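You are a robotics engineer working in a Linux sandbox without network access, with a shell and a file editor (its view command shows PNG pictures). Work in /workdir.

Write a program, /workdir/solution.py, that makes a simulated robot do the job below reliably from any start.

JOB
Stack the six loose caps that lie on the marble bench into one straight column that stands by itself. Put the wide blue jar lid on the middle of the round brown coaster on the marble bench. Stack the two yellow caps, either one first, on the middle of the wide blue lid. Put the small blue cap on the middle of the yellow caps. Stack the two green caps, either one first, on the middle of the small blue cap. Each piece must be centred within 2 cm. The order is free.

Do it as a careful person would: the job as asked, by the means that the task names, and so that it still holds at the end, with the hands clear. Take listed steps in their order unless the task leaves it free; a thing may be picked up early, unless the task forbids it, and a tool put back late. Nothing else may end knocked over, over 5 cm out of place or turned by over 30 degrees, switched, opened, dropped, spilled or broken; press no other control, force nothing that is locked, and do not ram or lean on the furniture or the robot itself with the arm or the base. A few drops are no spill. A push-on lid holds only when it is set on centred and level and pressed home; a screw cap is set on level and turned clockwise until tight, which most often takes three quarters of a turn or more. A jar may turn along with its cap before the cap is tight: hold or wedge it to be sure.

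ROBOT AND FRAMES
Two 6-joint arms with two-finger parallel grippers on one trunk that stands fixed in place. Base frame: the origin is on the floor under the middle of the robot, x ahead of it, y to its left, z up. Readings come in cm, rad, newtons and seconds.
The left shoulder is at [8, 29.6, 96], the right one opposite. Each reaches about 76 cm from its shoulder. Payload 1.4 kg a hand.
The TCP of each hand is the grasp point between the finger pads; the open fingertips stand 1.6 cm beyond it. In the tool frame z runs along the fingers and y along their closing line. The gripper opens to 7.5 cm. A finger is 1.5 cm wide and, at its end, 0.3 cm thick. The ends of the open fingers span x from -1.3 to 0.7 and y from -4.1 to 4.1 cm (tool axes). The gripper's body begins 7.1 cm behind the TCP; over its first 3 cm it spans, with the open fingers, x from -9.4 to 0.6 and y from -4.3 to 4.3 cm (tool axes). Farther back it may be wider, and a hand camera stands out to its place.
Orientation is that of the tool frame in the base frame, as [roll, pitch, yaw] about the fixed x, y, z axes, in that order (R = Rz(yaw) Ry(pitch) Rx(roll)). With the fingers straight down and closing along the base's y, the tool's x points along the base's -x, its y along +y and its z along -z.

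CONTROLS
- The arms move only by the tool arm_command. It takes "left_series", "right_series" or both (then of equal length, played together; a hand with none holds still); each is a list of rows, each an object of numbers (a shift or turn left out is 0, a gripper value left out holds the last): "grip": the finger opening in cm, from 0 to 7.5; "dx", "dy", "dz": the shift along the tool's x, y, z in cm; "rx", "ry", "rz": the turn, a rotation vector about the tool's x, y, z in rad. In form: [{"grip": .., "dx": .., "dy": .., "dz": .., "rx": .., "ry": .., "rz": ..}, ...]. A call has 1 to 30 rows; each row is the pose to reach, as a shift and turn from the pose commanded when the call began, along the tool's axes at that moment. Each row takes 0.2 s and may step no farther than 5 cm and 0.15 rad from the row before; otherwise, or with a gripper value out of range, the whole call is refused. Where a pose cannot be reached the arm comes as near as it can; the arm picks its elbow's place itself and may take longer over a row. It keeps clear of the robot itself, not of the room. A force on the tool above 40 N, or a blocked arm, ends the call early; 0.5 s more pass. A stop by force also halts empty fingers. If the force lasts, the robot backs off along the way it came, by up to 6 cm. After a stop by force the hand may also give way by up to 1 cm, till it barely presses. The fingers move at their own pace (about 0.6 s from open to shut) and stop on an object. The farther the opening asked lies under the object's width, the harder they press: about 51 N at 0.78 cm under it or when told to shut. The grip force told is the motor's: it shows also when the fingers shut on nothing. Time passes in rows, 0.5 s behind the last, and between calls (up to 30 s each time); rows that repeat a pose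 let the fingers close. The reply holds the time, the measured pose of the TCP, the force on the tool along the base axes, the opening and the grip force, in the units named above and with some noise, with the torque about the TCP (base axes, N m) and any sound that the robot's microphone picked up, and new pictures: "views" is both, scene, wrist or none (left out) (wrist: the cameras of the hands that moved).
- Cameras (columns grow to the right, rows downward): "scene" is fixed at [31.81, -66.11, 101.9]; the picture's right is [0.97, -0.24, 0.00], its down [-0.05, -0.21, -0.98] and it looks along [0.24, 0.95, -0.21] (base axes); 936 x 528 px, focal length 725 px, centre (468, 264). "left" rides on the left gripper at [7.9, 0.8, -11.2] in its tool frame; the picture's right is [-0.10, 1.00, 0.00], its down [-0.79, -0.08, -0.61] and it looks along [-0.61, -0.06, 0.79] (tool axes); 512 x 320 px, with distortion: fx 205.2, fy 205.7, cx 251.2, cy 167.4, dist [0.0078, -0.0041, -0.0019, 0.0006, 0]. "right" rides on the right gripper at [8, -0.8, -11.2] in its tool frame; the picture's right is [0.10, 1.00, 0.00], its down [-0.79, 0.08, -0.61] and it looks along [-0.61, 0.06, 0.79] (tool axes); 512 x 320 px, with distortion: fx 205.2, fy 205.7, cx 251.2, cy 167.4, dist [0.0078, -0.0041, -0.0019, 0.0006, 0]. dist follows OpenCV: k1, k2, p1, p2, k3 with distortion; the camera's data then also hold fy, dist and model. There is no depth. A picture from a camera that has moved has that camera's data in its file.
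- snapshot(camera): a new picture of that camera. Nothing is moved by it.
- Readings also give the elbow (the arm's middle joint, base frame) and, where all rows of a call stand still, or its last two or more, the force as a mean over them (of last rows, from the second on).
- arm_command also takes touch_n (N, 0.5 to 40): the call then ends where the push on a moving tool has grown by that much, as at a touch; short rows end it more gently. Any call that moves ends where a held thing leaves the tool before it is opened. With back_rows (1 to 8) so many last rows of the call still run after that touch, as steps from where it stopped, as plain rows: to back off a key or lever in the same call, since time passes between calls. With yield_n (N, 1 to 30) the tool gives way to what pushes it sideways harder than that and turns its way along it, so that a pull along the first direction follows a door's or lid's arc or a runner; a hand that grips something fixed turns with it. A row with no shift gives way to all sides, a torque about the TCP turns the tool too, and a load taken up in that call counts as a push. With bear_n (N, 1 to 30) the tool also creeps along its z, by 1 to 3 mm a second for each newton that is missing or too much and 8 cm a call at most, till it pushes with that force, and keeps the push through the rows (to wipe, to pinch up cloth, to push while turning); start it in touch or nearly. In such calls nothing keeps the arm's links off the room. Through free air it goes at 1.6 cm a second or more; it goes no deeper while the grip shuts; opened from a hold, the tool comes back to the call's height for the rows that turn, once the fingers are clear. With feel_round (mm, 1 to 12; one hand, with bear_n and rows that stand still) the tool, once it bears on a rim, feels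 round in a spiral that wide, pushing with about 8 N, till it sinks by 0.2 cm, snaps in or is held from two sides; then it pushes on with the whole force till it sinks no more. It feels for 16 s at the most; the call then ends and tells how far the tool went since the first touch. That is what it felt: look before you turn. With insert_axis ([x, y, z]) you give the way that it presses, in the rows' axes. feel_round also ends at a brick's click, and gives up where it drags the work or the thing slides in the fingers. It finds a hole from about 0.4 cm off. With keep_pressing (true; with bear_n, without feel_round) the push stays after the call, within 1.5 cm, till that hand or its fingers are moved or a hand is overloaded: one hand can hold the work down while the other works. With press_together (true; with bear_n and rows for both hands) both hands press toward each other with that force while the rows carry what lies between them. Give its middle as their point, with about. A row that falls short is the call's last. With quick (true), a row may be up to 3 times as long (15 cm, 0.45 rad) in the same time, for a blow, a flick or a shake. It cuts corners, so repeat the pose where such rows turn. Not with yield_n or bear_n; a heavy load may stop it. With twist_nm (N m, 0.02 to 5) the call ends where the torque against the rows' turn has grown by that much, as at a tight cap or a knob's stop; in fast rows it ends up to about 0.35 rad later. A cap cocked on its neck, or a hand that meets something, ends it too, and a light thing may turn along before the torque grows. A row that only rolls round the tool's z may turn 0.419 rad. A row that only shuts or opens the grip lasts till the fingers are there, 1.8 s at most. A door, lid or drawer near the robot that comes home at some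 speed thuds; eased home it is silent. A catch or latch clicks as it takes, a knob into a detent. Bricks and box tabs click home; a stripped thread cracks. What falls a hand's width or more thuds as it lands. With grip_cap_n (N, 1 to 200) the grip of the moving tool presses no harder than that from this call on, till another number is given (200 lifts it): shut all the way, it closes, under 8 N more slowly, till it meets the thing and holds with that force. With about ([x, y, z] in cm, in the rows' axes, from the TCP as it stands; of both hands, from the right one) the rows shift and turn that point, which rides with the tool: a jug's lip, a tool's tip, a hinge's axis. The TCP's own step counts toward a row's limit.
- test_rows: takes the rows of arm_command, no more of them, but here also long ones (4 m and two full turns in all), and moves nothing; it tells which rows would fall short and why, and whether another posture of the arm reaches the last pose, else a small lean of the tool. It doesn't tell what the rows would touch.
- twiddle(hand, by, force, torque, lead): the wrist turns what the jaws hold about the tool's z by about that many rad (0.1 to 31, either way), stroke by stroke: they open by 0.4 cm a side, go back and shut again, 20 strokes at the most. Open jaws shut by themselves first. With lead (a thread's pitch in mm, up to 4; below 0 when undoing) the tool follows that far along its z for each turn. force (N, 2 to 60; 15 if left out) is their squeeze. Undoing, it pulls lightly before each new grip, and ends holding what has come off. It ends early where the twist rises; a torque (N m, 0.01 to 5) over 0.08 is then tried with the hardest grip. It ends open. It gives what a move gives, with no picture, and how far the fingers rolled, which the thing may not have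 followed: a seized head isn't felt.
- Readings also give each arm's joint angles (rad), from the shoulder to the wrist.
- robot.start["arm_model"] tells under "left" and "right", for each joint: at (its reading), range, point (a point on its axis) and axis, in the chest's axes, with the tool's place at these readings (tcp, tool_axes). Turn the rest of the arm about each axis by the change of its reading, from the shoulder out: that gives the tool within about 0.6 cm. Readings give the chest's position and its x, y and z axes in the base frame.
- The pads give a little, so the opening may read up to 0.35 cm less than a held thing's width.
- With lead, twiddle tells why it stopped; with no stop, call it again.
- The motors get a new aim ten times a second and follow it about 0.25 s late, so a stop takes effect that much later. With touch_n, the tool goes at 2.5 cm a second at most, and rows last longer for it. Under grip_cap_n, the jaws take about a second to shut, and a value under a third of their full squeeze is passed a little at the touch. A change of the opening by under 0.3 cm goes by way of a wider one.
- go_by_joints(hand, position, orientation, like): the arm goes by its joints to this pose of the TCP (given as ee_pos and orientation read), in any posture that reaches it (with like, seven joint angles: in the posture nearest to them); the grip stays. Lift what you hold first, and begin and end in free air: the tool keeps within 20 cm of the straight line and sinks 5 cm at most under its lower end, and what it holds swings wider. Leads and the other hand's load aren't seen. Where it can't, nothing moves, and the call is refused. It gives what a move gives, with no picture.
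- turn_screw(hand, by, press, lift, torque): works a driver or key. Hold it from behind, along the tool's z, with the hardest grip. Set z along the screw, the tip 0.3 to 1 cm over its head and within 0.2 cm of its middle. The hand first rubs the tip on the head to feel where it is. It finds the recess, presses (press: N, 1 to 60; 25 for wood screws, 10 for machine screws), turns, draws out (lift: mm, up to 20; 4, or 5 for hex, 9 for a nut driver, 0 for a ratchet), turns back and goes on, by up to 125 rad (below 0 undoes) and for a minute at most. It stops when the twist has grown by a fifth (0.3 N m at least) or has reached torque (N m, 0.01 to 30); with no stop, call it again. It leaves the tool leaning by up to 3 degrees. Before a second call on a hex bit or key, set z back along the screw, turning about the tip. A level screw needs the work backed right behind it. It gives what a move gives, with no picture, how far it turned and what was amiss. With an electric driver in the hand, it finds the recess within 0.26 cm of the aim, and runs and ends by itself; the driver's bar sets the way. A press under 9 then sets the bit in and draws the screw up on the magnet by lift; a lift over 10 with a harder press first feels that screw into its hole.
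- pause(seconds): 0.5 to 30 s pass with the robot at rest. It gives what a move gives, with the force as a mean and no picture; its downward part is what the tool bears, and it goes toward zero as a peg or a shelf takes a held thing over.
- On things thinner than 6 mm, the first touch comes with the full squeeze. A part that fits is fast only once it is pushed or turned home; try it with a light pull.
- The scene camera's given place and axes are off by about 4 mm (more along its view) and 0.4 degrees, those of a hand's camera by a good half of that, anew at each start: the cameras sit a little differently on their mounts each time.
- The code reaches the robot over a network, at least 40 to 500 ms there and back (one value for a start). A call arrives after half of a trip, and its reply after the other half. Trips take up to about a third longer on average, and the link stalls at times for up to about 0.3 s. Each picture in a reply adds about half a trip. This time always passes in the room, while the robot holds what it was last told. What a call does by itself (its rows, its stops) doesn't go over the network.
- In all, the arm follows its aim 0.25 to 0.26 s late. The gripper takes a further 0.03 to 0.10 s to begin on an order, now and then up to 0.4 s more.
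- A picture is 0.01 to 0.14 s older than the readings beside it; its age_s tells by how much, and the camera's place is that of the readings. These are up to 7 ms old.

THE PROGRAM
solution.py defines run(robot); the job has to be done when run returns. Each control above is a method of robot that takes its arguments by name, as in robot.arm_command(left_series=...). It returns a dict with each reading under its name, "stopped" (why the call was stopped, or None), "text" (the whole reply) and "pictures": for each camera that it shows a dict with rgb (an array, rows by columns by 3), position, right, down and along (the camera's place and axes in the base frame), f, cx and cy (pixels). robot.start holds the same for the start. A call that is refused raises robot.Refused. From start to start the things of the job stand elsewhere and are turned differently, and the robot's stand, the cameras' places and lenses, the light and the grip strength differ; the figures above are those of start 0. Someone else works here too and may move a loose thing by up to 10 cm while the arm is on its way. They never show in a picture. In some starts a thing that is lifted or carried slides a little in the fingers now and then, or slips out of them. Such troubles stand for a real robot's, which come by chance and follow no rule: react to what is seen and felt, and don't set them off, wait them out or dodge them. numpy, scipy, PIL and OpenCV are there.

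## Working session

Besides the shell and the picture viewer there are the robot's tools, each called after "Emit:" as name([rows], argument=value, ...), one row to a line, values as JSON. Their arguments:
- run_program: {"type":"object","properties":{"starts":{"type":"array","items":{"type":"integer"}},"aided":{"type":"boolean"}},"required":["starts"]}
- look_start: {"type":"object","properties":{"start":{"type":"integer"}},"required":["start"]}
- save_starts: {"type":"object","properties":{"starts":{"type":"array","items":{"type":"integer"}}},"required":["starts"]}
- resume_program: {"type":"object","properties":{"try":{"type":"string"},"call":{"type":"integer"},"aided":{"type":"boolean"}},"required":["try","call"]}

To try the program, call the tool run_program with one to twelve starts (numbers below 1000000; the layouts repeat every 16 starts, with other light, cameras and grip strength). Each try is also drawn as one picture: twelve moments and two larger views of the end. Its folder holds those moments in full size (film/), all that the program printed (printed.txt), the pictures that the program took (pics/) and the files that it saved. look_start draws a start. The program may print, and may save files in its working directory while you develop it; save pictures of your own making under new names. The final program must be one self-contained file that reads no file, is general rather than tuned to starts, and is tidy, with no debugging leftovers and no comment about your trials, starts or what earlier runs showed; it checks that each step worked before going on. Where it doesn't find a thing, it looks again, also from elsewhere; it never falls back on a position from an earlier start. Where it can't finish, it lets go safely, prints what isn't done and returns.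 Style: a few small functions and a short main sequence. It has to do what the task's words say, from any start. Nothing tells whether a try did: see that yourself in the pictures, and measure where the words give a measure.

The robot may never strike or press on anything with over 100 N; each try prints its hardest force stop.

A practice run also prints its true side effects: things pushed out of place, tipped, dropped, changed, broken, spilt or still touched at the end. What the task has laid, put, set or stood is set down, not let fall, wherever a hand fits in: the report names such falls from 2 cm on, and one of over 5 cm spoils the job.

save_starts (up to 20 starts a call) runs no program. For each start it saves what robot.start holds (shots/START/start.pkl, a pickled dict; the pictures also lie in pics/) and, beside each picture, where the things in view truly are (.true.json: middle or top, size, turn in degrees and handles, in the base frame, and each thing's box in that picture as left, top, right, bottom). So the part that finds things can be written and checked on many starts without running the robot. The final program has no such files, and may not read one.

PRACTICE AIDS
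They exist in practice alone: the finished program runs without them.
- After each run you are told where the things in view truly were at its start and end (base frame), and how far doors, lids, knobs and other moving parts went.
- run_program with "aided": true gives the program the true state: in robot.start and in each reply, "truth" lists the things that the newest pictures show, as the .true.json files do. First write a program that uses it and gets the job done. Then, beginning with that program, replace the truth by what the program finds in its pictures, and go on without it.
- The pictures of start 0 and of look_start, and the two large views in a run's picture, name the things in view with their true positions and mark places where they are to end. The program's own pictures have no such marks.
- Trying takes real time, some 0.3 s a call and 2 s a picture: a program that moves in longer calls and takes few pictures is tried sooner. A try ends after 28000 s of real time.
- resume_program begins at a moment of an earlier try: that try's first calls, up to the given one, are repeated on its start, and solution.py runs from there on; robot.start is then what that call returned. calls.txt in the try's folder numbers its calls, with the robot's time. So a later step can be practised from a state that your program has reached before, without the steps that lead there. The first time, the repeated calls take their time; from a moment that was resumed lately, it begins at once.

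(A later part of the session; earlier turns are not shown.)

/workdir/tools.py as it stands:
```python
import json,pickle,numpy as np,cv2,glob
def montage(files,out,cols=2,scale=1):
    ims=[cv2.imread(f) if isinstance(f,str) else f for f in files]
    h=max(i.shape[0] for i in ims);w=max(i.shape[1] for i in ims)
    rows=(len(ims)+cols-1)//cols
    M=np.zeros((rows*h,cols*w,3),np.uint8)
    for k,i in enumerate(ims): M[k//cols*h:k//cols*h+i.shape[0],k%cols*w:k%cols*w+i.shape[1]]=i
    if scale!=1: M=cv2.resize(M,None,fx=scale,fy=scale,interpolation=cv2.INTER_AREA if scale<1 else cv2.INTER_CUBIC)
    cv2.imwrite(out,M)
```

```bash
cd /workdir && sed -n 451,900p main.py; echo ------; cat dev.py; echo -----; cat dbg.py
```

```text
        thing.mapped = thing.present = True
        self.cov[thing.slot, :] = self.cov[:, thing.slot] = 0
        self.cov[thing.slot, thing.slot] = np.square([across, across, vertical])

    def expect(self, eye, thing):
        """The thing's centre in the camera's axes, and how that changes with the state."""
        def measure(values):
            return local(eye.pose(values[:9]) @ eye.mount, values[9:])
        slots = np.r_[eye.slot, thing.slot]
        values, slope = self.state[slots], np.zeros((3, len(self.state)))
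        expected = measure(values)
        slope[:, slots] = np.transpose([(measure(values + 1e-4 * e) - expected) / 1e-4 for e in np.eye(12)])
        return expected, slope

    def update(self, eye, view, thing, found):
        """Take a fit into the filter unless it contradicts it."""
        measured, axes = local(view.pose, found.centre), view.pose[:3, :3]
        noise = np.linalg.inv(axes.T @ found.information @ axes + 1e-3 * np.eye(3)) + (0.02 + 0.002 * measured[2]) ** 2 * np.eye(3)
        noise += np.outer(measured, measured) * (0.001 * measured[2] * (1 + 1.5 / thing.kind.radius)) ** 2
        expected, slope = self.expect(eye, thing)
        total, surprise = slope @ self.cov @ slope.T + noise, measured - expected
        if surprise @ np.linalg.solve(total, surprise) > 25:
            return False
        gain = self.cov @ slope.T @ np.linalg.inv(total)
        self.state += gain @ surprise
        self.cov -= gain @ total @ gain.T
        view.pose = eye.pose() @ eye.mount
        return True

    def hidden(self, view, thing, centre):
        """Mask of what the hands and the other things cover or could be mistaken for."""
        distance = np.linalg.norm(local(view.pose, centre))
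        others = [t.body() for t in self.standing() if t is not thing and t.seen is not False
                  and (t.kind.colour == thing.kind.colour or np.linalg.norm(local(view.pose, t.centre)) < distance)]
        return np.maximum(view.cover(others, 2), view.hands)

    def track(self, eye, view, thing):
        """Look for a thing where the map has it: True if there, False if not, None if it can't be seen from here."""
        expected, slope = self.expect(eye, thing)
        if expected[2] < thing.kind.radius + 3 or (abs(expected[:2] / expected[2]) * view.focal > view.middle).any():
            return None
        doubt = np.sqrt(np.diag(slope @ self.cov @ slope.T)[:2].max()) * view.focal[0] / expected[2]
        hidden, reach = self.hidden(view, thing, thing.centre), int(np.clip(3 * doubt, 5, 40))
        found = find(view, thing.kind, thing.centre, 1 + expected[2] / 40, hidden, reach)
        if found.visible < 0.3:
            return None
        if found.agreeing > 0.5 and self.update(eye, view, thing, found):
            thing.present = True
            return True
        area, around = view.cover([thing.body()]) > hidden, view.cover([thing.body()], reach) > 0
        if area.sum() > 40 and view.hands[around].mean() < 0.05 and view.match[thing.kind.colour][area].mean() < 0.1:
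            thing.present = False
        return False

    def resting_places(self, view, thing, pixel):
        """Where a thing seen at this pixel could lie, on the bench or on another thing; each with the doubt in its height."""
        origin, ray = view.pose[:3, 3], view.ray(pixel)
        others = [t for t in self.standing() if t is not thing and thing.kind is not COASTER]
        for base in [None] + others if ray[2] < -0.15 else []:
            centre = origin + ray * ((base.top if base else BENCH) + thing.kind.height / 2 - origin[2]) / ray[2]
            if base and apart(centre, base.centre) < base.kind.radius:
                yield centre, 0.2
            elif not base and 25 < centre[0] < 90 and abs(centre[1]) < 50:
                yield centre, 0.4 if any(apart(centre, t.centre) < t.kind.radius + thing.kind.radius for t in others) else 0.02

    def search(self, eye, view, thing):
        """Look for a thing all over the bench, among the patches of its colour that nothing else accounts for."""
        kind, hits = thing.kind, []
        taken = [t.body() for t in self.standing() if t.kind.colour == kind.colour and t is not thing]
        taken += [apply(arm.pose(), arm.shape()[-1]) for arm in self.arms if arm.load]
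        patches = (cv2.GaussianBlur(view.match[kind.colour], (0, 0), 1) > 0.5) & (view.cover(taken, 3) == 0)
        _, _, stats, middles = cv2.connectedComponentsWithStats(patches.astype(np.uint8))
        for area, pixel in zip(stats[1:, 4], middles[1:]):
            for centre, vertical in self.resting_places(view, thing, pixel) if area > 20 else []:
                whole = view.cover([centre + cylinder(kind)]).sum()
                if 0.25 * whole < area < 2.3 * whole:
                    found = find(view, kind, centre, 3, self.hidden(view, thing, centre), int(0.5 * np.sqrt(whole)))
                    misfit = abs(view.depth(found.centre) / view.depth(centre) - 1)
                    if found.visible > 0.45 and found.agreeing > 0.6 and misfit < 0.12:
                        hits.append((found.agreeing * np.sqrt(found.visible) - 3 * misfit, centre, vertical, found))
        if hits:
            _, centre, vertical, found = max(hits, key=lambda hit: hit[0])
            self.put(thing, centre, 4, vertical)
            self.update(eye, view, thing, found)
        return bool(hits)

    def follow_load(self, arm, view):
        """Measure how the held piece sits between the fingers now."""
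        thing, centre, up = arm.load
        pose = arm.pose()
        hidden = view.cover([t.body() for t in self.standing() if t.kind.colour == thing.kind.colour], 1)
        found = find(view, thing.kind, apply(pose, centre), 0.3, hidden, 12, pose[:3, :3] @ up)
        if found.agreeing > 0.5:
            arm.load = Load(thing, local(pose, found.centre), up)

    def take_in(self, eye, reply):
        view = eye.view(reply)
        if eye.looked_from is not None and eye is not self.scene:
            way = gap(eye.looked_from, eye.reading)
            far = np.linalg.norm(way[:3]) + 25 * np.linalg.norm(way[3:])
            self.cov[eye.slot, eye.slot] += np.repeat([0.001 + 0.00015 * far, 0.04 + 0.004 * far, 0], 3) ** 2
        eye.looked_from = eye.reading
        view.hands = np.maximum(*(view.cover([apply(arm.pose(), part) for part in arm.shape()], 2 if arm is eye else 8) for arm in self.arms))
        if eye.load:
            self.follow_load(eye, view)
        things = sorted(self.unheld(), key=lambda t: (t.kind is not LID, -t.kind.radius))
        for thing in things:
            thing.seen = None
            self.cov[thing.slot[:2], thing.slot[:2]] += 0.02 ** 2
        for thing in things:
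            thing.seen = thing.mapped and self.track(eye, view, thing)
        for thing in sorted(things, key=lambda t: (-t.kind.radius, t.present)):
            if thing.seen is False or not thing.present:
                thing.seen = self.search(eye, view, thing)

    def look(self, *eyes):
        """Take a picture with each of these cameras; gives the things that one of them found."""
        seen = set()
        for eye in eyes:
            self.take_in(eye, self.robot.snapshot(camera=eye.name))
            seen |= {thing for thing in self.standing() if thing.seen}
        return seen


# Planning

def opening(kind):
    return min(OPEN, 2 * kind.radius + 2.4)


def above(pose, height):
    """The pose this much higher on the slanting line of approach, along which all joints keep turning one way."""
    return shifted(pose, height * (UP - 0.6 * unit(pose[:3, 2] * [1, 1, 0])))


def grasp_pose(kind, centre, axes):
    """The tool's pose that takes a piece at this place by its sides, with the fingertips clear of what it lies on."""
    return frame(axes, centre - np.r_[(axes @ PAD)[:2], (axes @ TIP)[2] + kind.height / 2 - kind.bare])


def release_pose(load, place, axes):
    """The tool's pose in which the held piece just touches down at this place."""
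    slant = np.hypot(*(axes @ load.up)[:2])
    return frame(axes, place + slant * load.thing.kind.radius * 0.8 * UP - axes @ load.centre)


def clearance(poses, parts, things):
    """Least distance from the hand's parts to the bench or the things, each taken as solid down to the bench."""
    points = np.vstack([apply(pose, part) for pose in poses for part in parts])
    gaps = [np.maximum(points[:, 2] - t.top, np.hypot(*(points - t.centre)[:, :2].T) - t.kind.radius).min() for t in things]
    return min(gaps + [points[:, 2].min() - BENCH])


def stance(world, arm, thing, pose_with, place, tilt, least_elbow):
    """Tool axes with this tilt in which the arm can hold the thing at this place without touching another, or None."""
    others = [t for t in world.standing() if t is not thing]
    for swing in np.radians([0, 12, -12, 25, -25, 40, -40, 55, -55, 75, -75]):
        pose = pose_with(place, leaning(arm.heading(place) + swing, tilt))
        path = [above(pose, height) for height in (0, 1, 2, HOVER)]
        if clearance(path, arm.bulk(), others) > 0.8 and clearance(path, fingers(opening(thing.kind)), others) > -0.2 + 0.35 * (thing.present):
            if arm.reaches(pose, least_elbow):
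                return pose[:3, :3]
            if swing == 0:
                break
    return None


def setting_stance(world, arm, load, place, slant, least_elbow):
    level = np.arctan2(-load.up[0], -load.up[2])
    return stance(world, arm, load.thing, partial(release_pose, load), place, level + slant, least_elbow)


def plan_move(world, thing, source, target):
    """The arm and tool axes, with the least tilt, to take a piece from one place so that it can be set down at another."""
    for least_elbow, slant in EFFORTS:
        for tilt in np.radians(np.arange(22, 65, 3)):
            for arm in sorted(world.arms, key=lambda arm: (arm.parked, apart(arm.pivots[0], target))):
                load = Load(thing, local(grasp_pose(thing.kind, source, leaning(0, tilt)), source), leaning(0, tilt)[2])
                if setting_stance(world, arm, load, target, slant, least_elbow) is not None:
                    axes = stance(world, arm, thing, partial(grasp_pose, thing.kind), source, tilt, least_elbow)
                    if axes is not None:
                        return arm, axes
    return None


def free_spots(world, thing):
    """Places on the bench with room around them, nearest to the thing first."""
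    ground = cv2.convexHull(np.float32(world.ground)[:, :2].copy())
    (x0, y0), (x1, y1) = ground.min((0, 1)), ground.max((0, 1))
    spots = [np.array([x, y, BENCH + thing.kind.height / 2]) for x in np.arange(x0, x1, 4) for y in np.arange(y0, y1, 4)
             if cv2.pointPolygonTest(ground, (float(x), float(y)), False) >= 0]
    spots = [s for s in spots if all(apart(s, t.centre) > t.kind.radius + thing.kind.radius + 3.5 for t in world.standing())]
    return sorted(spots, key=lambda s: apart(s, thing.centre))


def within_reach(world, point):
    """The point itself, or one up to 1.2 cm nearer to an arm where it lies at the very end of the reach."""
    for inward in np.arange(0, 1.3, 0.2):
        for arm in sorted(world.arms, key=lambda arm: -apart(arm.pivots[0], point)):
            near = point + inward * unit((arm.pivots[0] - point) * [1, 1, 0])
            if arm.reaches(grasp_pose(GREEN, near + 8 * UP, leaning(arm.heading(point), 0.98)), 0.5):
                return near
    return near


def column_place(world, column):
    """Where the centre of the next piece belongs."""
    axis = np.mean([t.centre for t in column[1:]], 0) if column[1:] else within_reach(world, column[0].centre)
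    return np.r_[axis[:2], column[-1].top + COLUMN[len(column)].height / 2]


def in_the_way(world, column):
    """The loose pieces that lie where the next piece belongs, the topmost first."""
    room = COLUMN[len(column)].radius + 0.3
    return sorted((t for t in world.standing() if t.top > column[-1].top + 0.4 and apart(t.centre, column[-1].centre) < room + t.kind.radius),
                  key=lambda t: -t.top)


def destinations(world, thing):
    """Places for a piece, the best first: the column if it is its turn, else bench spots from which it can get there."""
    column = world.column()
    due = column and thing.kind is COLUMN[len(column)] and set(in_the_way(world, column)) <= {thing}
    if due:
        yield column_place(world, column), column
    for spot in free_spots(world, thing)[:10]:
        if not due or plan_move(world, thing, spot, column_place(world, column)):
            yield spot, None
    if not thing.present:
        yield from ((spot, None) for spot in free_spots(world, thing))


# Motions

def cross(world, arm, pose):
    """Go to the pose along the lowest way that passes clear of everything."""
    now = arm.pose()
    for height in np.arange(min(now[2, 3], pose[2, 3]), 105, 0.5):
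        start, end = (shifted(p, max(0, height - p[2, 3]) * UP) for p in (now, pose))
        if clearance([between(start, end, share) for share in np.linspace(0, 1, 25)], arm.shape(), world.standing()) > 1.8:
            break
    if start[2, 3] > now[2, 3]:
        arm.move(start, stride=1.2)
    arm.move(end)
    if end[2, 3] > pose[2, 3]:
        arm.move(pose, stride=1.2)


def park(world, arm):
    if not arm.parked:
        place = arm.pivots[0] * [1, 1.2, 0] + [27, 0, 101]
        cross(world, arm, frame(leaning(arm.heading(place), 0.35), place))
        arm.fix_aim()
        arm.parked = True


def travel(world, arm, pose):
    for other in world.arms:
        if other is not arm:
            park(world, other)
    cross(world, arm, pose)


def overlook(world, arm, point, height, tilt):
    """Bring the hand's camera to where it looks down on the bench around a point."""
    heading = arm.heading(point)
    reach = np.clip(apart(point, arm.pivots[0]) - 13, 30, 50)
    place = arm.pivots[0] * [1, 1, 0] + [reach * np.cos(heading), reach * np.sin(heading), BENCH + height]
    travel(world, arm, frame(leaning(heading, tilt), place))


def calibrate(world, arm):
    """Find the camera's true mount from the fingertips, and the arm's errors from two looks at the bench."""
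    known = [t.centre for t in world.standing()]
    replies, fits = [], []
    for height, tilt in ((19, 0.3), (14, 0.75)):
        overlook(world, arm, np.mean(known, 0) if known else np.array([55.0, 0, 0]), height, tilt)
        replies.append(world.robot.snapshot(camera=arm.name))
    for reply in replies + [world.robot.start]:
        view = View(reply["pictures"][arm.name])
        view.pose = arm.mount
        fits.append(fit(view, "dark", partial(fingertips, arm.width), np.zeros(3), 1.0, view.cover([])))
    best = max(fits, key=lambda found: found.agreeing)
    if best.agreeing > 0.6:
        arm.mount = shifted(arm.mount, -best.centre)
    for reply in replies:
        world.take_in(arm, reply)


def watch(world, *eyes):
    """Look, and make sure that nothing has been moved; gives the things seen."""
    before = {thing: thing.centre for thing in world.standing()}
    seen = world.look(*eyes)
    for thing, place in before.items():
        if not thing.present or np.linalg.norm(thing.centre - place) > 1.5:
            raise Mishap(f"the {thing.kind.name} is not where it was")
    return seen


def pick_up(world, arm, thing, axes):
    kind = thing.kind

    def goal():
        return grasp_pose(kind, thing.centre, axes)
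    travel(world, arm, above(goal(), HOVER))
    arm.grip(opening(kind))
    watch(world, world.scene, arm)
    arm.move(above(goal(), kind.height - kind.bare + 0.9), FINE)
    if thing not in watch(world, arm):
        raise Mishap(f"the {kind.name} is not seen in front of the fingers")
    for attempt in range(5):
        arm.move(goal(), FINE)
        watch(world, arm)
        if (np.abs(arm.miss(goal())) < np.array([0.25, 0.25, 0.2]) + 0.06 * attempt).all():
            break
        arm.move(above(goal(), 1.0), FINE)
    else:
        raise Mishap(f"the hand does not line up with the {kind.name}")
    arm.grip(0)
    pose = arm.pose()
    if not arm.grips(kind):
        raise Mishap(f"the fingers closed to {arm.width} cm and not on the {kind.name}")
    arm.load = Load(thing, local(pose, thing.centre) * [1, 0, 1], unit(pose[2, :3] * [1, 0, 1]))
    thing.mapped = thing.present = False
    arm.move(shifted(pose, 2.2 * UP), stride=0.8)
    world.look(arm)


def set_down(world, arm, axes, place):
    """Set the held piece down with its centre at place(), which follows the map."""
    thing = arm.load.thing

    def goal():
        return release_pose(arm.load, place(), axes)
    travel(world, arm, above(goal(), HOVER))
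    watch(world, world.scene, arm)
    for height in (2.0, 0.9):
        arm.move(above(goal(), height), FINE)
        watch(world, arm)
    for attempt in range(5):
        arm.move(above(goal(), -0.08), FINE)
        if np.hypot(*arm.miss(goal())[:2]) < 0.27 + 0.05 * attempt:
            break
        arm.move(above(goal(), 0.9), FINE)
    else:
        raise Mishap(f"the {thing.kind.name} does not line up with its place")
    if arm.miss(goal())[2] < -0.15:
        arm.move(shifted(goal(), -0.08 * UP), FINE)
    world.put(thing, np.r_[apply(arm.pose(), arm.load.centre)[:2], place()[2]], 0.4, 0.05)
    arm.load = None
    arm.grip(opening(thing.kind))
    arm.move(above(arm.pose(), 2.0), stride=0.8)
    arm.move(above(arm.pose(), 3.0))
    if thing not in watch(world, world.scene, arm):
        raise Mishap(f"the {thing.kind.name} is not seen where it was set down")


def fetch(world):
    """Pick up the piece that is due, or first one that lies in its way."""
    column = world.column()
    if not column:
        raise Mishap("the coaster is not in sight")
    kind = COLUMN[len(column)]
    due = sorted((t for t in world.standing() if t.kind is kind and t not in column), key=lambda t: apart(t.centre, column[0].centre))
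    for thing in in_the_way(world, column)[:1] or due:
        thing = max((t for t in world.standing() if t is thing or t.lies_on(thing, t.kind.radius + thing.kind.radius)), key=lambda t: t.top)
        for place, _ in destinations(world, thing):
            plan = plan_move(world, thing, thing.centre, place)
            if plan:
                return pick_up(world, plan[0], thing, plan[1])
    raise Mishap(f"no {kind.name} can be reached" if due else f"no {kind.name} is in sight")


def deliver(world, arm, places):
    """Set the held piece down at the first of these places that the arm can get it to."""
    for place, column in places:
        for slant in np.radians([0, 3, 6, 9, 12]):
            axes = setting_stance(world, arm, arm.load, place, slant, 0.38)
            if axes is not None:
                return set_down(world, arm, axes, partial(column_place, world, column) if column else place.copy)
    raise Mishap(f"there is no place for the {arm.load.thing.kind.name}")


def put_aside(world):
    for arm in world.arms:
        if arm.load:
            deliver(world, arm, [(spot, None) for spot in free_spots(world, arm.load.thing)])


def recover(world):
    """Lift the hands clear and look afresh; for what is still missing, look from other sides as well."""
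    for arm in world.arms:
        if not arm.parked:
            if not (arm.load and arm.grips(arm.load.thing.kind)):
                arm.load = None
                arm.grip(max(arm.width, opening(YELLOW)))
            if arm.pose()[2, 3] < BENCH + 15:
                arm.move(above(arm.pose(), 2.5), stride=1.2)
            arm.fix_aim()
            world.look(world.scene, arm)
    if world.missing():
        put_aside(world)
    for side in (0, 12, -12):
        for arm in world.arms:
            if world.missing():
                overlook(world, arm, np.mean(world.ground or [[55, 0, 0]], 0) + [0, side, 0], 20 - abs(side) / 2, 0.3 + abs(side) / 40)
                world.look(world.scene, arm)


def prepare(world):
    world.take_in(world.scene, world.robot.start)
    for arm in world.arms:
        park(world, arm)
    for arm in world.arms:
        calibrate(world, arm)
    world.ground = [thing.centre for thing in world.standing()]


def build(world):
    """Stack the pieces, clear the hands, and see that the column still stands."""
    while len(world.column()) < len(COLUMN):
        if not any(arm.load for arm in world.arms):
            fetch(world)
        arm = next(arm for arm in world.arms if arm.load)
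        deliver(world, arm, destinations(world, arm.load.thing))
    for arm in world.arms:
        park(world, arm)
    watch(world, world.scene)


def run(robot):
    world = World(robot)
    for attempt in range(10):
        try:
            if attempt:
                recover(world)
            if not world.ground:
                prepare(world)
            build(world)
            break
        except Mishap as mishap:
            print(f"{mishap}; looking again")
    print("Done." if len(world.column()) == len(COLUMN) else "Not done.")
------

# ---- development harness ----
import pickle, time, traceback, copy
np.set_printoptions(precision=2, suppress=True, linewidth=200)
_run = run
DEV = dict(log=[], n=0, out=[], t=0, looks=[])
def say(*a): DEV['out'].append(' '.join(str(x) for x in a))
class Logger:
    def __init__(s, robot): s.r = robot; s.start = robot.start; s.Refused = robot.Refused
    def __getattr__(s, name):
        f = getattr(s.r, name)
        def call(**k):
            r = f(**k); DEV['n'] += 1; DEV['log'].append((name, k, r)); DEV['t'] = r.get('time_s') or DEV['t']
            if r.get('stopped') or 'sound' in r.get('text', ''): say('  !!', DEV['n'], name, r.get('stopped'), [l for l in r['text'].split('\n') if 'sound' in l])
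            return r
        return call
def _wrap(cls, name, before=None, after=None):
    f = getattr(cls, name) if cls else globals()[name]
    def g(*a, **k):
        if before: before(*a, **k)
        r = f(*a, **k)
        if after: after(r, *a, **k)
        return r
    setattr(cls, name, g) if cls else globals().__setitem__(name, g)
def _short(t): return {'coaster': 'C', 'wide blue lid': 'L', 'yellow cap': 'Y', 'small blue cap': 'B', 'green cap': 'G'}[t.kind.name]
def _map(w): return ' '.join(f'{_short(t)}{t.centre}' for t in w.standing())
def _before_look(w, eye, reply):
    idx = next((i + 1 for i, l in enumerate(DEV['log']) if l[2] is reply), 0)
    DEV['looks'].append(dict(n=idx, eye=eye.name, state=w.state.copy(), cov=w.cov.copy(), ground=list(w.ground),
        things=[{k: v for k, v in vars(t).items() if k not in ('kind', 'state', 'slot')} for t in w.things],
        eyes={e.name: dict(mount=e.mount, reading=e.reading, looked_from=e.looked_from, width=getattr(e, 'width', 0), joints=getattr(e, 'joints', 0), parked=getattr(e, 'parked', 0),
                           load=e.load and (w.things.index(e.load.thing), e.load.centre, e.load.up)) for e in w.arms + [w.scene]}))
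    DEV['found'] = []
def _after_look(r, w, eye, reply):
    held = [a.load.thing for a in w.arms if a.load]
    s = ''.join('^' if t in held else _short(t) if t.seen else '!' if not t.present else '.' if t.seen is None else _short(t).lower() for t in w.things)
    ld = '' if not eye.load else f'load {eye.load.centre} pitch {np.degrees(np.arctan2(-eye.load.up[0], -eye.load.up[2])):.0f} w {eye.width}'
    tr = ''
    if eye.load and reply.get('truth'):
        c = apply(eye.pose(), eye.load.centre); T = min((t for t in reply['truth'] if t['name'] == 'lid'), key=lambda t: np.linalg.norm(c - t['centre']))
        tr = f"est-true {c - T['centre']} tilt {T['tilt']}"
    say(f"  look#{DEV['looks'][-1]['n']} {eye.name} {s} {eye.pose()[:3, 3] if eye.name != 'scene' else ''} {ld} {tr} {' '.join(DEV['found'])}")
_wrap(World, 'take_in', before=_before_look, after=_after_look)
_wrap(World, 'search', after=lambda r, w, e, v, t: r and DEV['found'].append(f'found {_short(t)}{t.centre}'))
_wrap(Arm, 'move', after=lambda r, a, pose, stride=2.0: stride == FINE and say(f"    mv#{DEV['n']} miss {np.round(a.miss(pose) * 10)} q3 {a.joints[2]:.2f}"))
_wrap(Arm, 'grip', after=lambda r, a, w: say(f"    grip#{DEV['n']} {w:.1f} -> {a.width}"))
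def _tilt(a, A, p): return f'tilt {np.degrees(np.arccos(-A[2, 2])):.0f} swing {np.degrees(np.arctan2(A[1, 2], A[0, 2]) - a.heading(p)):.0f}'
_wrap(None, 'pick_up', before=lambda w, a, t, A: say(f"PICK #{DEV['n']} t={DEV['t']} {t.kind.name} {t.centre} {a.name} {_tilt(a, A, t.centre)}"))
_wrap(None, 'set_down', before=lambda w, a, A, p: say(f"SET #{DEV['n']} {p()} {_tilt(a, A, p())}"), after=lambda r, w, *a: say('MAP', len(w.column()), _map(w)))
_wrap(None, 'calibrate', after=lambda r, w, a: say('CAL', a.name, np.degrees(w.state[a.slot][:3]), w.state[a.slot][3:], 'mount', a.mount[:3, 3]))
_wrap(Mishap, '__init__', before=lambda m, text: say('MISHAP', DEV['n'], text))
def run(robot):
    t0 = time.process_time()
    try: _run(Logger(robot))
    except Exception: say(traceback.format_exc()); print(traceback.format_exc())
    finally:
        say('END', DEV['t'], 'cpu', round(time.process_time() - t0))
        open('trace.txt', 'w').write('\n'.join(DEV['out']) + '\n')
        for _, _, r in DEV['log']:
            for p in r.get('pictures', {}).values(): p['rgb'] = cv2.imencode('.png', p['rgb'])[1]
        pickle.dump((robot.start, DEV['log']), open('log.pkl', 'wb')); pickle.dump(DEV['looks'], open('looks.pkl', 'wb'))
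-----
"""dbg.py RUN n1 n2 ... : redo these looks with the present main.py and draw them"""
import pickle,types,json,sys,time,glob
import main
from main import *
from tools import montage
np.set_printoptions(precision=2,suppress=True,linewidth=200)
def maps(v):
    m=v.match;return np.uint8(np.clip(m['blue'][...,None]*[255,80,0]+m['green'][...,None]*[0,255,0]+m['yellow'][...,None]*[0,255,255]+m['cork'][...,None]*[0,0,255],0,255))
def load(run):
    d=glob.glob(f'runs/{run}*')[0] if not run.startswith('runs') else run
    s,log=pickle.load(open(d+'/log.pkl','rb'));looks=pickle.load(open(d+'/looks.pkl','rb'))
    return s,log,looks
def reply_of(s,log,n):
    if n==0: return s
    r=dict(log[n-1][2]);r['pictures']={k:dict(p,rgb=cv2.imdecode(p['rgb'],1)) for k,p in r['pictures'].items()};return r
def world_at(s,L):
    w=World(types.SimpleNamespace(start=s));w.state[:]=L['state'];w.cov=L['cov'].copy();w.ground=L['ground']
    for t,d in zip(w.things,L['things']): vars(t).update(d)
    for e in w.arms+[w.scene]:
        d=dict(L['eyes'][e.name]);ld=d.pop('load');vars(e).update(d);e.load=ld and Load(w.things[ld[0]],ld[1],ld[2])
    return w,{e.name:e for e in w.arms+[w.scene]}[L['eye']]
def redo(w,eye,reply,verbose=True,zoom=3):
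    rec=[];of=main.find
    def f(view,kind,guess,spread,hidden,reach,up=UP):
        r=of(view,kind,guess,spread,hidden,reach,up);body=cylinder(kind,up)
        p,n=silhouette(body,view,r.centre);px=view.project(p)
        rec.append((kind,view.project(silhouette(body,view,guess)[0]),px,sample(hidden,px)[0]>=.5,r,view))
        if verbose: print('   ',kind.name,'guess',guess,'fit-guess',r.centre-guess,'vis %.2f agr %.2f reach %d'%(r.visible,r.agreeing,reach),'depth %.3f'%(view.depth(r.centre)/view.depth(guess)))
        return r
    main.find=f
    try: w.take_in(eye,reply)
    finally: main.find=of
    v=View(reply['pictures'][eye.name]);ims=[]
    for base in (np.uint8(np.clip(v.rgb[...,::-1]*(150/max(np.median(v.rgb.max(2)),90)),0,255)),maps(v)):
        im=cv2.resize(base,None,fx=zoom,fy=zoom,interpolation=cv2.INTER_CUBIC)
        for kind,g,px,hid,r,_ in rec:
            for q,h in zip(px,hid): cv2.circle(im,tuple(np.int32((q+.5)*zoom*16)),16,(255,0,255) if h else (255,255,255) if r.agreeing>.5 else (0,0,255),-1,shift=4)
        ims.append(im)
    return ims,rec
def code(w):
    held=[a.load.thing for a in w.arms if a.load]
    return ''.join('^' if t in held else 'X' if t.seen else '!' if not t.present else '.' if t.seen is None else '-' for t in w.things)
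if __name__=='__main__':
    s,log,looks=load(sys.argv[1]);T=[]
    for n in map(int,sys.argv[2:]):
        L=next(l for l in looks if l['n']==n);w,eye=world_at(s,L);print('look',n,eye.name)
        ims,rec=redo(w,eye,reply_of(s,log,n),zoom=2);print('  ->',code(w))
        T+=[im[416:,360:1384] if eye.name=='scene' else im for im in ims]
    montage(T,'v/a.png',2,.9 if len(T)>2 else 1)
```

Emit:
run_program(starts=[1,2,3,5,6,7], aided=true)

```text
start 1: the program ran to its end; ended at 256 s after 197 calls; force stops 0; side effects: none; picture: runs/010_start1/film.png
truly, at the start (base frame, cm): lid middle [53.0, 20.0, 73.3], turned -90.0 degrees; coaster middle [69.7, 7.5, 72.3], turned 129.0 degrees; lid middle [65.0, 20.0, 72.6], turned -90.0 degrees; lid middle [50.0, 9.0, 72.6], turned -90.0 degrees; lid middle [65.0, -10.0, 72.6], turned -90.0 degrees; lid middle [50.0, -2.0, 72.5], turned -90.0 degrees; lid middle [55.0, -10.0, 72.5], turned -90.0 degrees
truly, at the end (base frame, cm): lid middle [69.9, 7.4, 73.9], turned -98.0 degrees; coaster middle [69.7, 7.5, 72.3], turned 129.0 degrees; lid middle [69.7, 7.5, 75.8], turned -100.0 degrees; lid middle [69.4, 7.4, 77.1], turned -84.0 degrees; lid middle [69.6, 7.6, 78.4], turned -70.0 degrees; lid middle [69.5, 7.6, 79.6], turned -71.0 degrees; lid middle [69.7, 7.4, 80.7], turned -69.0 degrees
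truly, parts that move: top chest drawer slides from 0 (shut) to 343 (open) mm: 0 at the start, 0 to 0 on the way, 0 at the end; middle chest drawer slides from 0 (shut) to 343 (open) mm: 0 at the start, 0 to 0 on the way, 0 at the end; left low cupboard door turns from 0 (shut) to 108 (open) degrees: 0 at the start, 0 to 0 on the way, 0 at the end
Done.

start 2: the program ran to its end; ended at 209 s after 169 calls; force stops 0; side effects: none; picture: runs/010_start2/film.png
truly, at the start (base frame, cm): lid middle [48.0, 20.0, 73.3], turned -90.0 degrees; coaster middle [65.7, 4.3, 72.3], turned 162.0 degrees; lid middle [60.0, 20.0, 72.6], turned -90.0 degrees; lid middle [45.0, 9.0, 72.6], turned -90.0 degrees; lid middle [60.0, -10.0, 72.6], turned -90.0 degrees; lid middle [45.0, -2.0, 72.5], turned -90.0 degrees; lid middle [50.0, -10.0, 72.5], turned -90.0 degrees
truly, at the end (base frame, cm): lid middle [66.3, 3.8, 73.9], turned -98.0 degrees; coaster middle [65.7, 4.3, 72.3], turned 162.0 degrees; lid middle [66.2, 3.8, 75.8], turned -102.0 degrees; lid middle [66.1, 4.0, 77.1], turned -84.0 degrees; lid middle [66.2, 3.9, 78.4], turned -75.0 degrees; lid middle [66.5, 4.0, 80.7], turned -73.0 degrees; lid middle [66.4, 3.9, 79.6], turned -71.0 degrees
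truly, parts that move: middle chest drawer slides from 0 (shut) to 343 (open) mm: 0 at the start, 0 to 0 on the way, 0 at the end; left low cupboard door turns from 0 (shut) to 108 (open) degrees: 0 at the start, 0 to 0 on the way, 0 at the end
Done.

start 3: the program ran to its end; ended at 210 s after 167 calls; force stops 0; side effects: none; picture: runs/010_start3/film.png
truly, at the start (base frame, cm): lid middle [48.0, 15.0, 73.3], turned -90.0 degrees; coaster middle [60.4, -2.9, 72.3], turned -153.0 degrees; lid middle [60.0, 15.0, 72.6], turned -90.0 degrees; lid middle [45.0, 4.0, 72.6], turned -90.0 degrees; lid middle [60.0, -15.0, 72.6], turned -90.0 degrees; lid middle [45.0, -7.0, 72.5], turned -90.0 degrees; lid middle [50.0, -15.0, 72.5], turned -90.0 degrees
truly, at the end (base frame, cm): lid middle [60.4, -2.8, 73.9], turned -110.0 degrees; coaster middle [60.4, -2.9, 72.3], turned -153.0 degrees; lid middle [60.3, -2.7, 77.1], turned -106.0 degrees; lid middle [60.3, -2.9, 75.8], turned -105.0 degrees; lid middle [60.3, -3.0, 78.4], turned -79.0 degrees; lid middle [60.4, -2.8, 79.6], turned -94.0 degrees; lid middle [60.3, -2.8, 80.7], turned -82.0 degrees
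truly, parts that move: top chest drawer slides from 0 (shut) to 343 (open) mm: 0 at the start, 0 to 0 on the way, 0 at the end
Done.

start 5: the program ran to its end; ended at 200 s after 166 calls; force stops 0; side effects: none; picture: runs/010_start5/film.png
truly, at the start (base frame, cm): lid middle [48.0, 15.0, 73.3], turned -90.0 degrees; coaster middle [65.6, -1.1, 72.3], turned -116.0 degrees; lid middle [60.0, 15.0, 72.6], turned -90.0 degrees; lid middle [45.0, 4.0, 72.6], turned -90.0 degrees; lid middle [60.0, -15.0, 72.6], turned -90.0 degrees; lid middle [45.0, -7.0, 72.5], turned -90.0 degrees; lid middle [50.0, -15.0, 72.5], turned -90.0 degrees
truly, at the end (base frame, cm): lid middle [65.5, -1.1, 73.9], turned -111.0 degrees; coaster middle [65.6, -1.1, 72.3], turned -116.0 degrees; lid middle [65.2, -1.0, 75.8], turned -104.0 degrees; lid middle [65.1, -1.2, 77.1], turned -107.0 degrees; lid middle [65.1, -1.3, 78.4], turned -79.0 degrees; lid middle [65.4, -1.3, 80.7], turned -95.0 degrees; lid middle [65.4, -1.1, 79.6], turned -82.0 degrees
truly, parts that move: top chest drawer slides from 0 (shut) to 343 (open) mm: 0 at the start, 0 to 0 on the way, 0 at the end
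Done.

start 6: the program ran to its end; ended at 193 s after 169 calls; force stops 0; side effects: none; picture: runs/010_start6/film.png
truly, at the start (base frame, cm): lid middle [48.0, 15.0, 73.3], turned -90.0 degrees; coaster middle [69.1, -3.6, 72.3], turned -166.0 degrees; lid middle [60.0, 15.0, 72.6], turned -90.0 degrees; lid middle [45.0, 4.0, 72.6], turned -90.0 degrees; lid middle [60.0, -15.0, 72.6], turned -90.0 degrees; lid middle [45.0, -7.0, 72.5], turned -90.0 degrees; lid middle [50.0, -15.0, 72.5], turned -90.0 degrees; top chest drawer middle [57.0, 29.8, 53.8], slid to 0.0 (shut 0.0, open 34.3)
truly, at the end (base frame, cm): lid middle [68.8, -3.6, 73.9], turned -114.0 degrees; coaster middle [69.1, -3.6, 72.3], turned -166.0 degrees; lid middle [68.5, -3.5, 75.8], turned -103.0 degrees; lid middle [68.4, -3.7, 77.1], turned -108.0 degrees; lid middle [68.5, -3.6, 78.4], turned -82.0 degrees; lid middle [68.6, -3.6, 80.7], turned -97.0 degrees; lid middle [68.6, -3.7, 79.6], turned -86.0 degrees
truly, parts that move: top chest drawer slides from 0 (shut) to 343 (open) mm: 0 at the start, 0 to 0 on the way, 0 at the end
Done.

start 7: the program ran to its end; ended at 334 s after 318 calls; force stops 2, the hardest at 40 N; side effects: none; picture: runs/010_start7/film.png
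truly, at the start (base frame, cm): lid middle [48.0, 10.0, 73.3], turned -90.0 degrees; coaster middle [68.9, -5.7, 72.3], turned -114.0 degrees; lid middle [60.0, 10.0, 72.6], turned -90.0 degrees; lid middle [45.0, -1.0, 72.6], turned -90.0 degrees; lid middle [60.0, -20.0, 72.6], turned -90.0 degrees; lid middle [45.0, -12.0, 72.5], turned -90.0 degrees; lid middle [50.0, -20.0, 72.5], turned -90.0 degrees
truly, at the end (base frame, cm): lid middle [69.2, -4.8, 73.9], turned -112.0 degrees; coaster middle [68.9, -5.7, 72.3], turned -114.0 degrees; lid middle [68.7, -5.3, 75.8], turned -106.0 degrees; lid middle [68.5, -5.2, 77.1], turned -105.0 degrees; lid middle [54.2, 2.8, 72.6], turned 21.0 degrees; lid middle [45.0, -12.0, 72.5], turned -90.0 degrees; lid middle [60.2, 4.0, 72.5], turned -59.0 degrees; steel flask middle [87.6, 7.5, 86.6], turned -87.0 degrees
truly, parts that move: top chest drawer slides from 0 (shut) to 343 (open) mm: 0 at the start, 0 to 0 on the way, 0 at the end; left low cupboard door turns from 0 (shut) to 108 (open) degrees: 0 at the start, 0 to 0 on the way, 0 at the end
the green cap does not line up with its place; looking again
the small blue cap is not where it was; looking again
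the small blue cap is not where it was; looking again
the green cap does not line up with its place; looking again
the green cap does not line up with its place; looking again
the green cap does not line up with its place; looking again
the green cap does not line up with its place; looking again
there is no place for the green cap; looking again
the right arm stopped: stopped in row 5 (right hand): the force on the tool passed its limit at 40 N (the readings are from after the stop); the commanded pose is now the measured one; looking again
the right arm stopped: stopped in row 4 (right hand): the force on the tool passed its limit at 40 N (the readings are from after the stop); the commanded pose is now the measured one; looking again
Not done.
```

```bash
cd /workdir && grep -n "MISHAP\|PICK\|SET\|MAP\|!!" runs/010_start7/trace.txt | cut -c1-220; grep -c . runs/010_start7/trace.txt
```

```text
8:PICK #14 t=25.3 wide blue lid [48.03 10.46 73.3 ] right tilt 49 swing 0
18:SET #25 [68.82 -5.34 73.9 ] tilt 50 swing 0
29:MAP 2 C[68.91 -5.38 72.3 ] L[69.01 -5.2  73.9 ] Y[60.03 10.45 72.65] Y[44.93 -0.7  72.65] B[ 60.   -19.76  72.65] G[ 49.97 -19.81  72.55] G[ 44.96 -11.79  72.55]
30:PICK #38 t=49.4 yellow cap [60.03 10.45 72.65] right tilt 49 swing 0
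40:SET #49 [69.02 -5.21 75.85] tilt 49 swing 0
51:MAP 3 C[68.98 -5.23 72.3 ] L[69.1  -5.09 73.89] Y[68.8  -5.43 75.85] Y[45.01 -0.56 72.65] B[ 60.08 -19.64  72.65] G[ 50.04 -19.69  72.55] G[ 45.02 -11.66  72.55]
52:PICK #63 t=75.1 yellow cap [45.01 -0.56 72.65] right tilt 49 swing 0
62:SET #74 [68.95 -5.24 77.17] tilt 49 swing -0
73:MAP 4 C[69.08 -5.17 72.3 ] L[69.2  -4.98 73.88] Y[68.8  -5.37 75.87] Y[68.65 -5.26 77.17] B[ 60.15 -19.57  72.65] G[ 50.09 -19.6   72.55] G[ 45.06 -11.57  72.55]
74:PICK #87 t=99.2 small blue cap [ 60.15 -19.57  72.65] right tilt 49 swing 0
84:SET #98 [68.87 -5.17 78.46] tilt 49 swing 0
95:MAP 5 C[69.06 -5.13 72.3 ] L[69.25 -4.91 73.87] Y[68.86 -5.3  75.88] Y[68.66 -5.25 77.17] B[68.9  -5.11 78.47] G[ 50.08 -19.52  72.55] G[ 45.08 -11.52  72.55]
96:PICK #112 t=123.9 green cap [ 50.08 -19.52  72.55] right tilt 49 swing -0
106:SET #123 [68.92 -5.13 79.67] tilt 49 swing 0
117:MAP 2 C[69.06 -5.19 72.3 ] L[69.8  -4.03 73.53] Y[68.9  -5.36 75.88] Y[68.68 -5.32 77.17] B[68.87 -5.21 78.47] G[68.87 -4.65 79.67] G[ 45.01 -11.52  72.55]
118:PICK #136 t=149.3 green cap [68.87 -4.65 79.67] right tilt 49 swing 0
128:SET #147 [ 61.01 -11.86  72.55] tilt 49 swing 0
145:MISHAP 165 the green cap does not line up with its place
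148:SET #169 [61.01  4.14 72.55] tilt 49 swing 0
151:MISHAP 173 the small blue cap is not where it was
154:SET #177 [ 61.01 -11.86  72.55] tilt 49 swing 0
157:MISHAP 180 the small blue cap is not where it was
160:SET #184 [ 61.01 -11.86  72.55] tilt 49 swing 0
177:MISHAP 201 the green cap does not line up with its place
180:SET #205 [ 61.01 -11.86  72.55] tilt 49 swing 0
197:MISHAP 222 the green cap does not line up with its place
200:SET #226 [61.01  4.14 72.55] tilt 49 swing 0
217:MISHAP 244 the green cap does not line up with its place
220:SET #248 [61.01  4.14 72.55] tilt 49 swing 0
237:MISHAP 265 the green cap does not line up with its place
240:MISHAP 269 there is no place for the green cap
244:PICK #274 t=273.6 green cap [58.25  1.98 73.92] left tilt 31 swing 0
254:SET #287 [61.01  4.14 72.55] tilt 31 swing -0
267:MAP 4 C[69.24 -5.39 72.29] L[69.53 -4.53 73.86] Y[69.07 -4.98 75.87] Y[68.82 -4.97 77.21] B[54.43  3.3  72.65] G[60.52  4.5  72.53] G[ 45.15 -11.56  72.55]
268:PICK #302 t=310.0 small blue cap [54.43  3.3  72.65] right tilt 49 swing -0
274:  !! 311 arm_command stopped in row 5 (right hand): the force on the tool passed its limit at 40 N (the readings are from after the stop); the commanded pose is now the measured one []
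275:MISHAP 311 the right arm stopped: stopped in row 5 (right hand): the force on the tool passed its limit at 40 N (the readings are from after the stop); the commanded pose is now the measured one
279:PICK #316 t=331.0 small blue cap [54.44  3.33 72.65] right tilt 49 swing 0
280:  !! 318 arm_command stopped in row 4 (right hand): the force on the tool passed its limit at 40 N (the readings are from after the stop); the commanded pose is now the measured one []
281:MISHAP 318 the right arm stopped: stopped in row 4 (right hand): the force on the tool passed its limit at 40 N (the readings are from after the stop); the commanded pose is now the measured one
282
```

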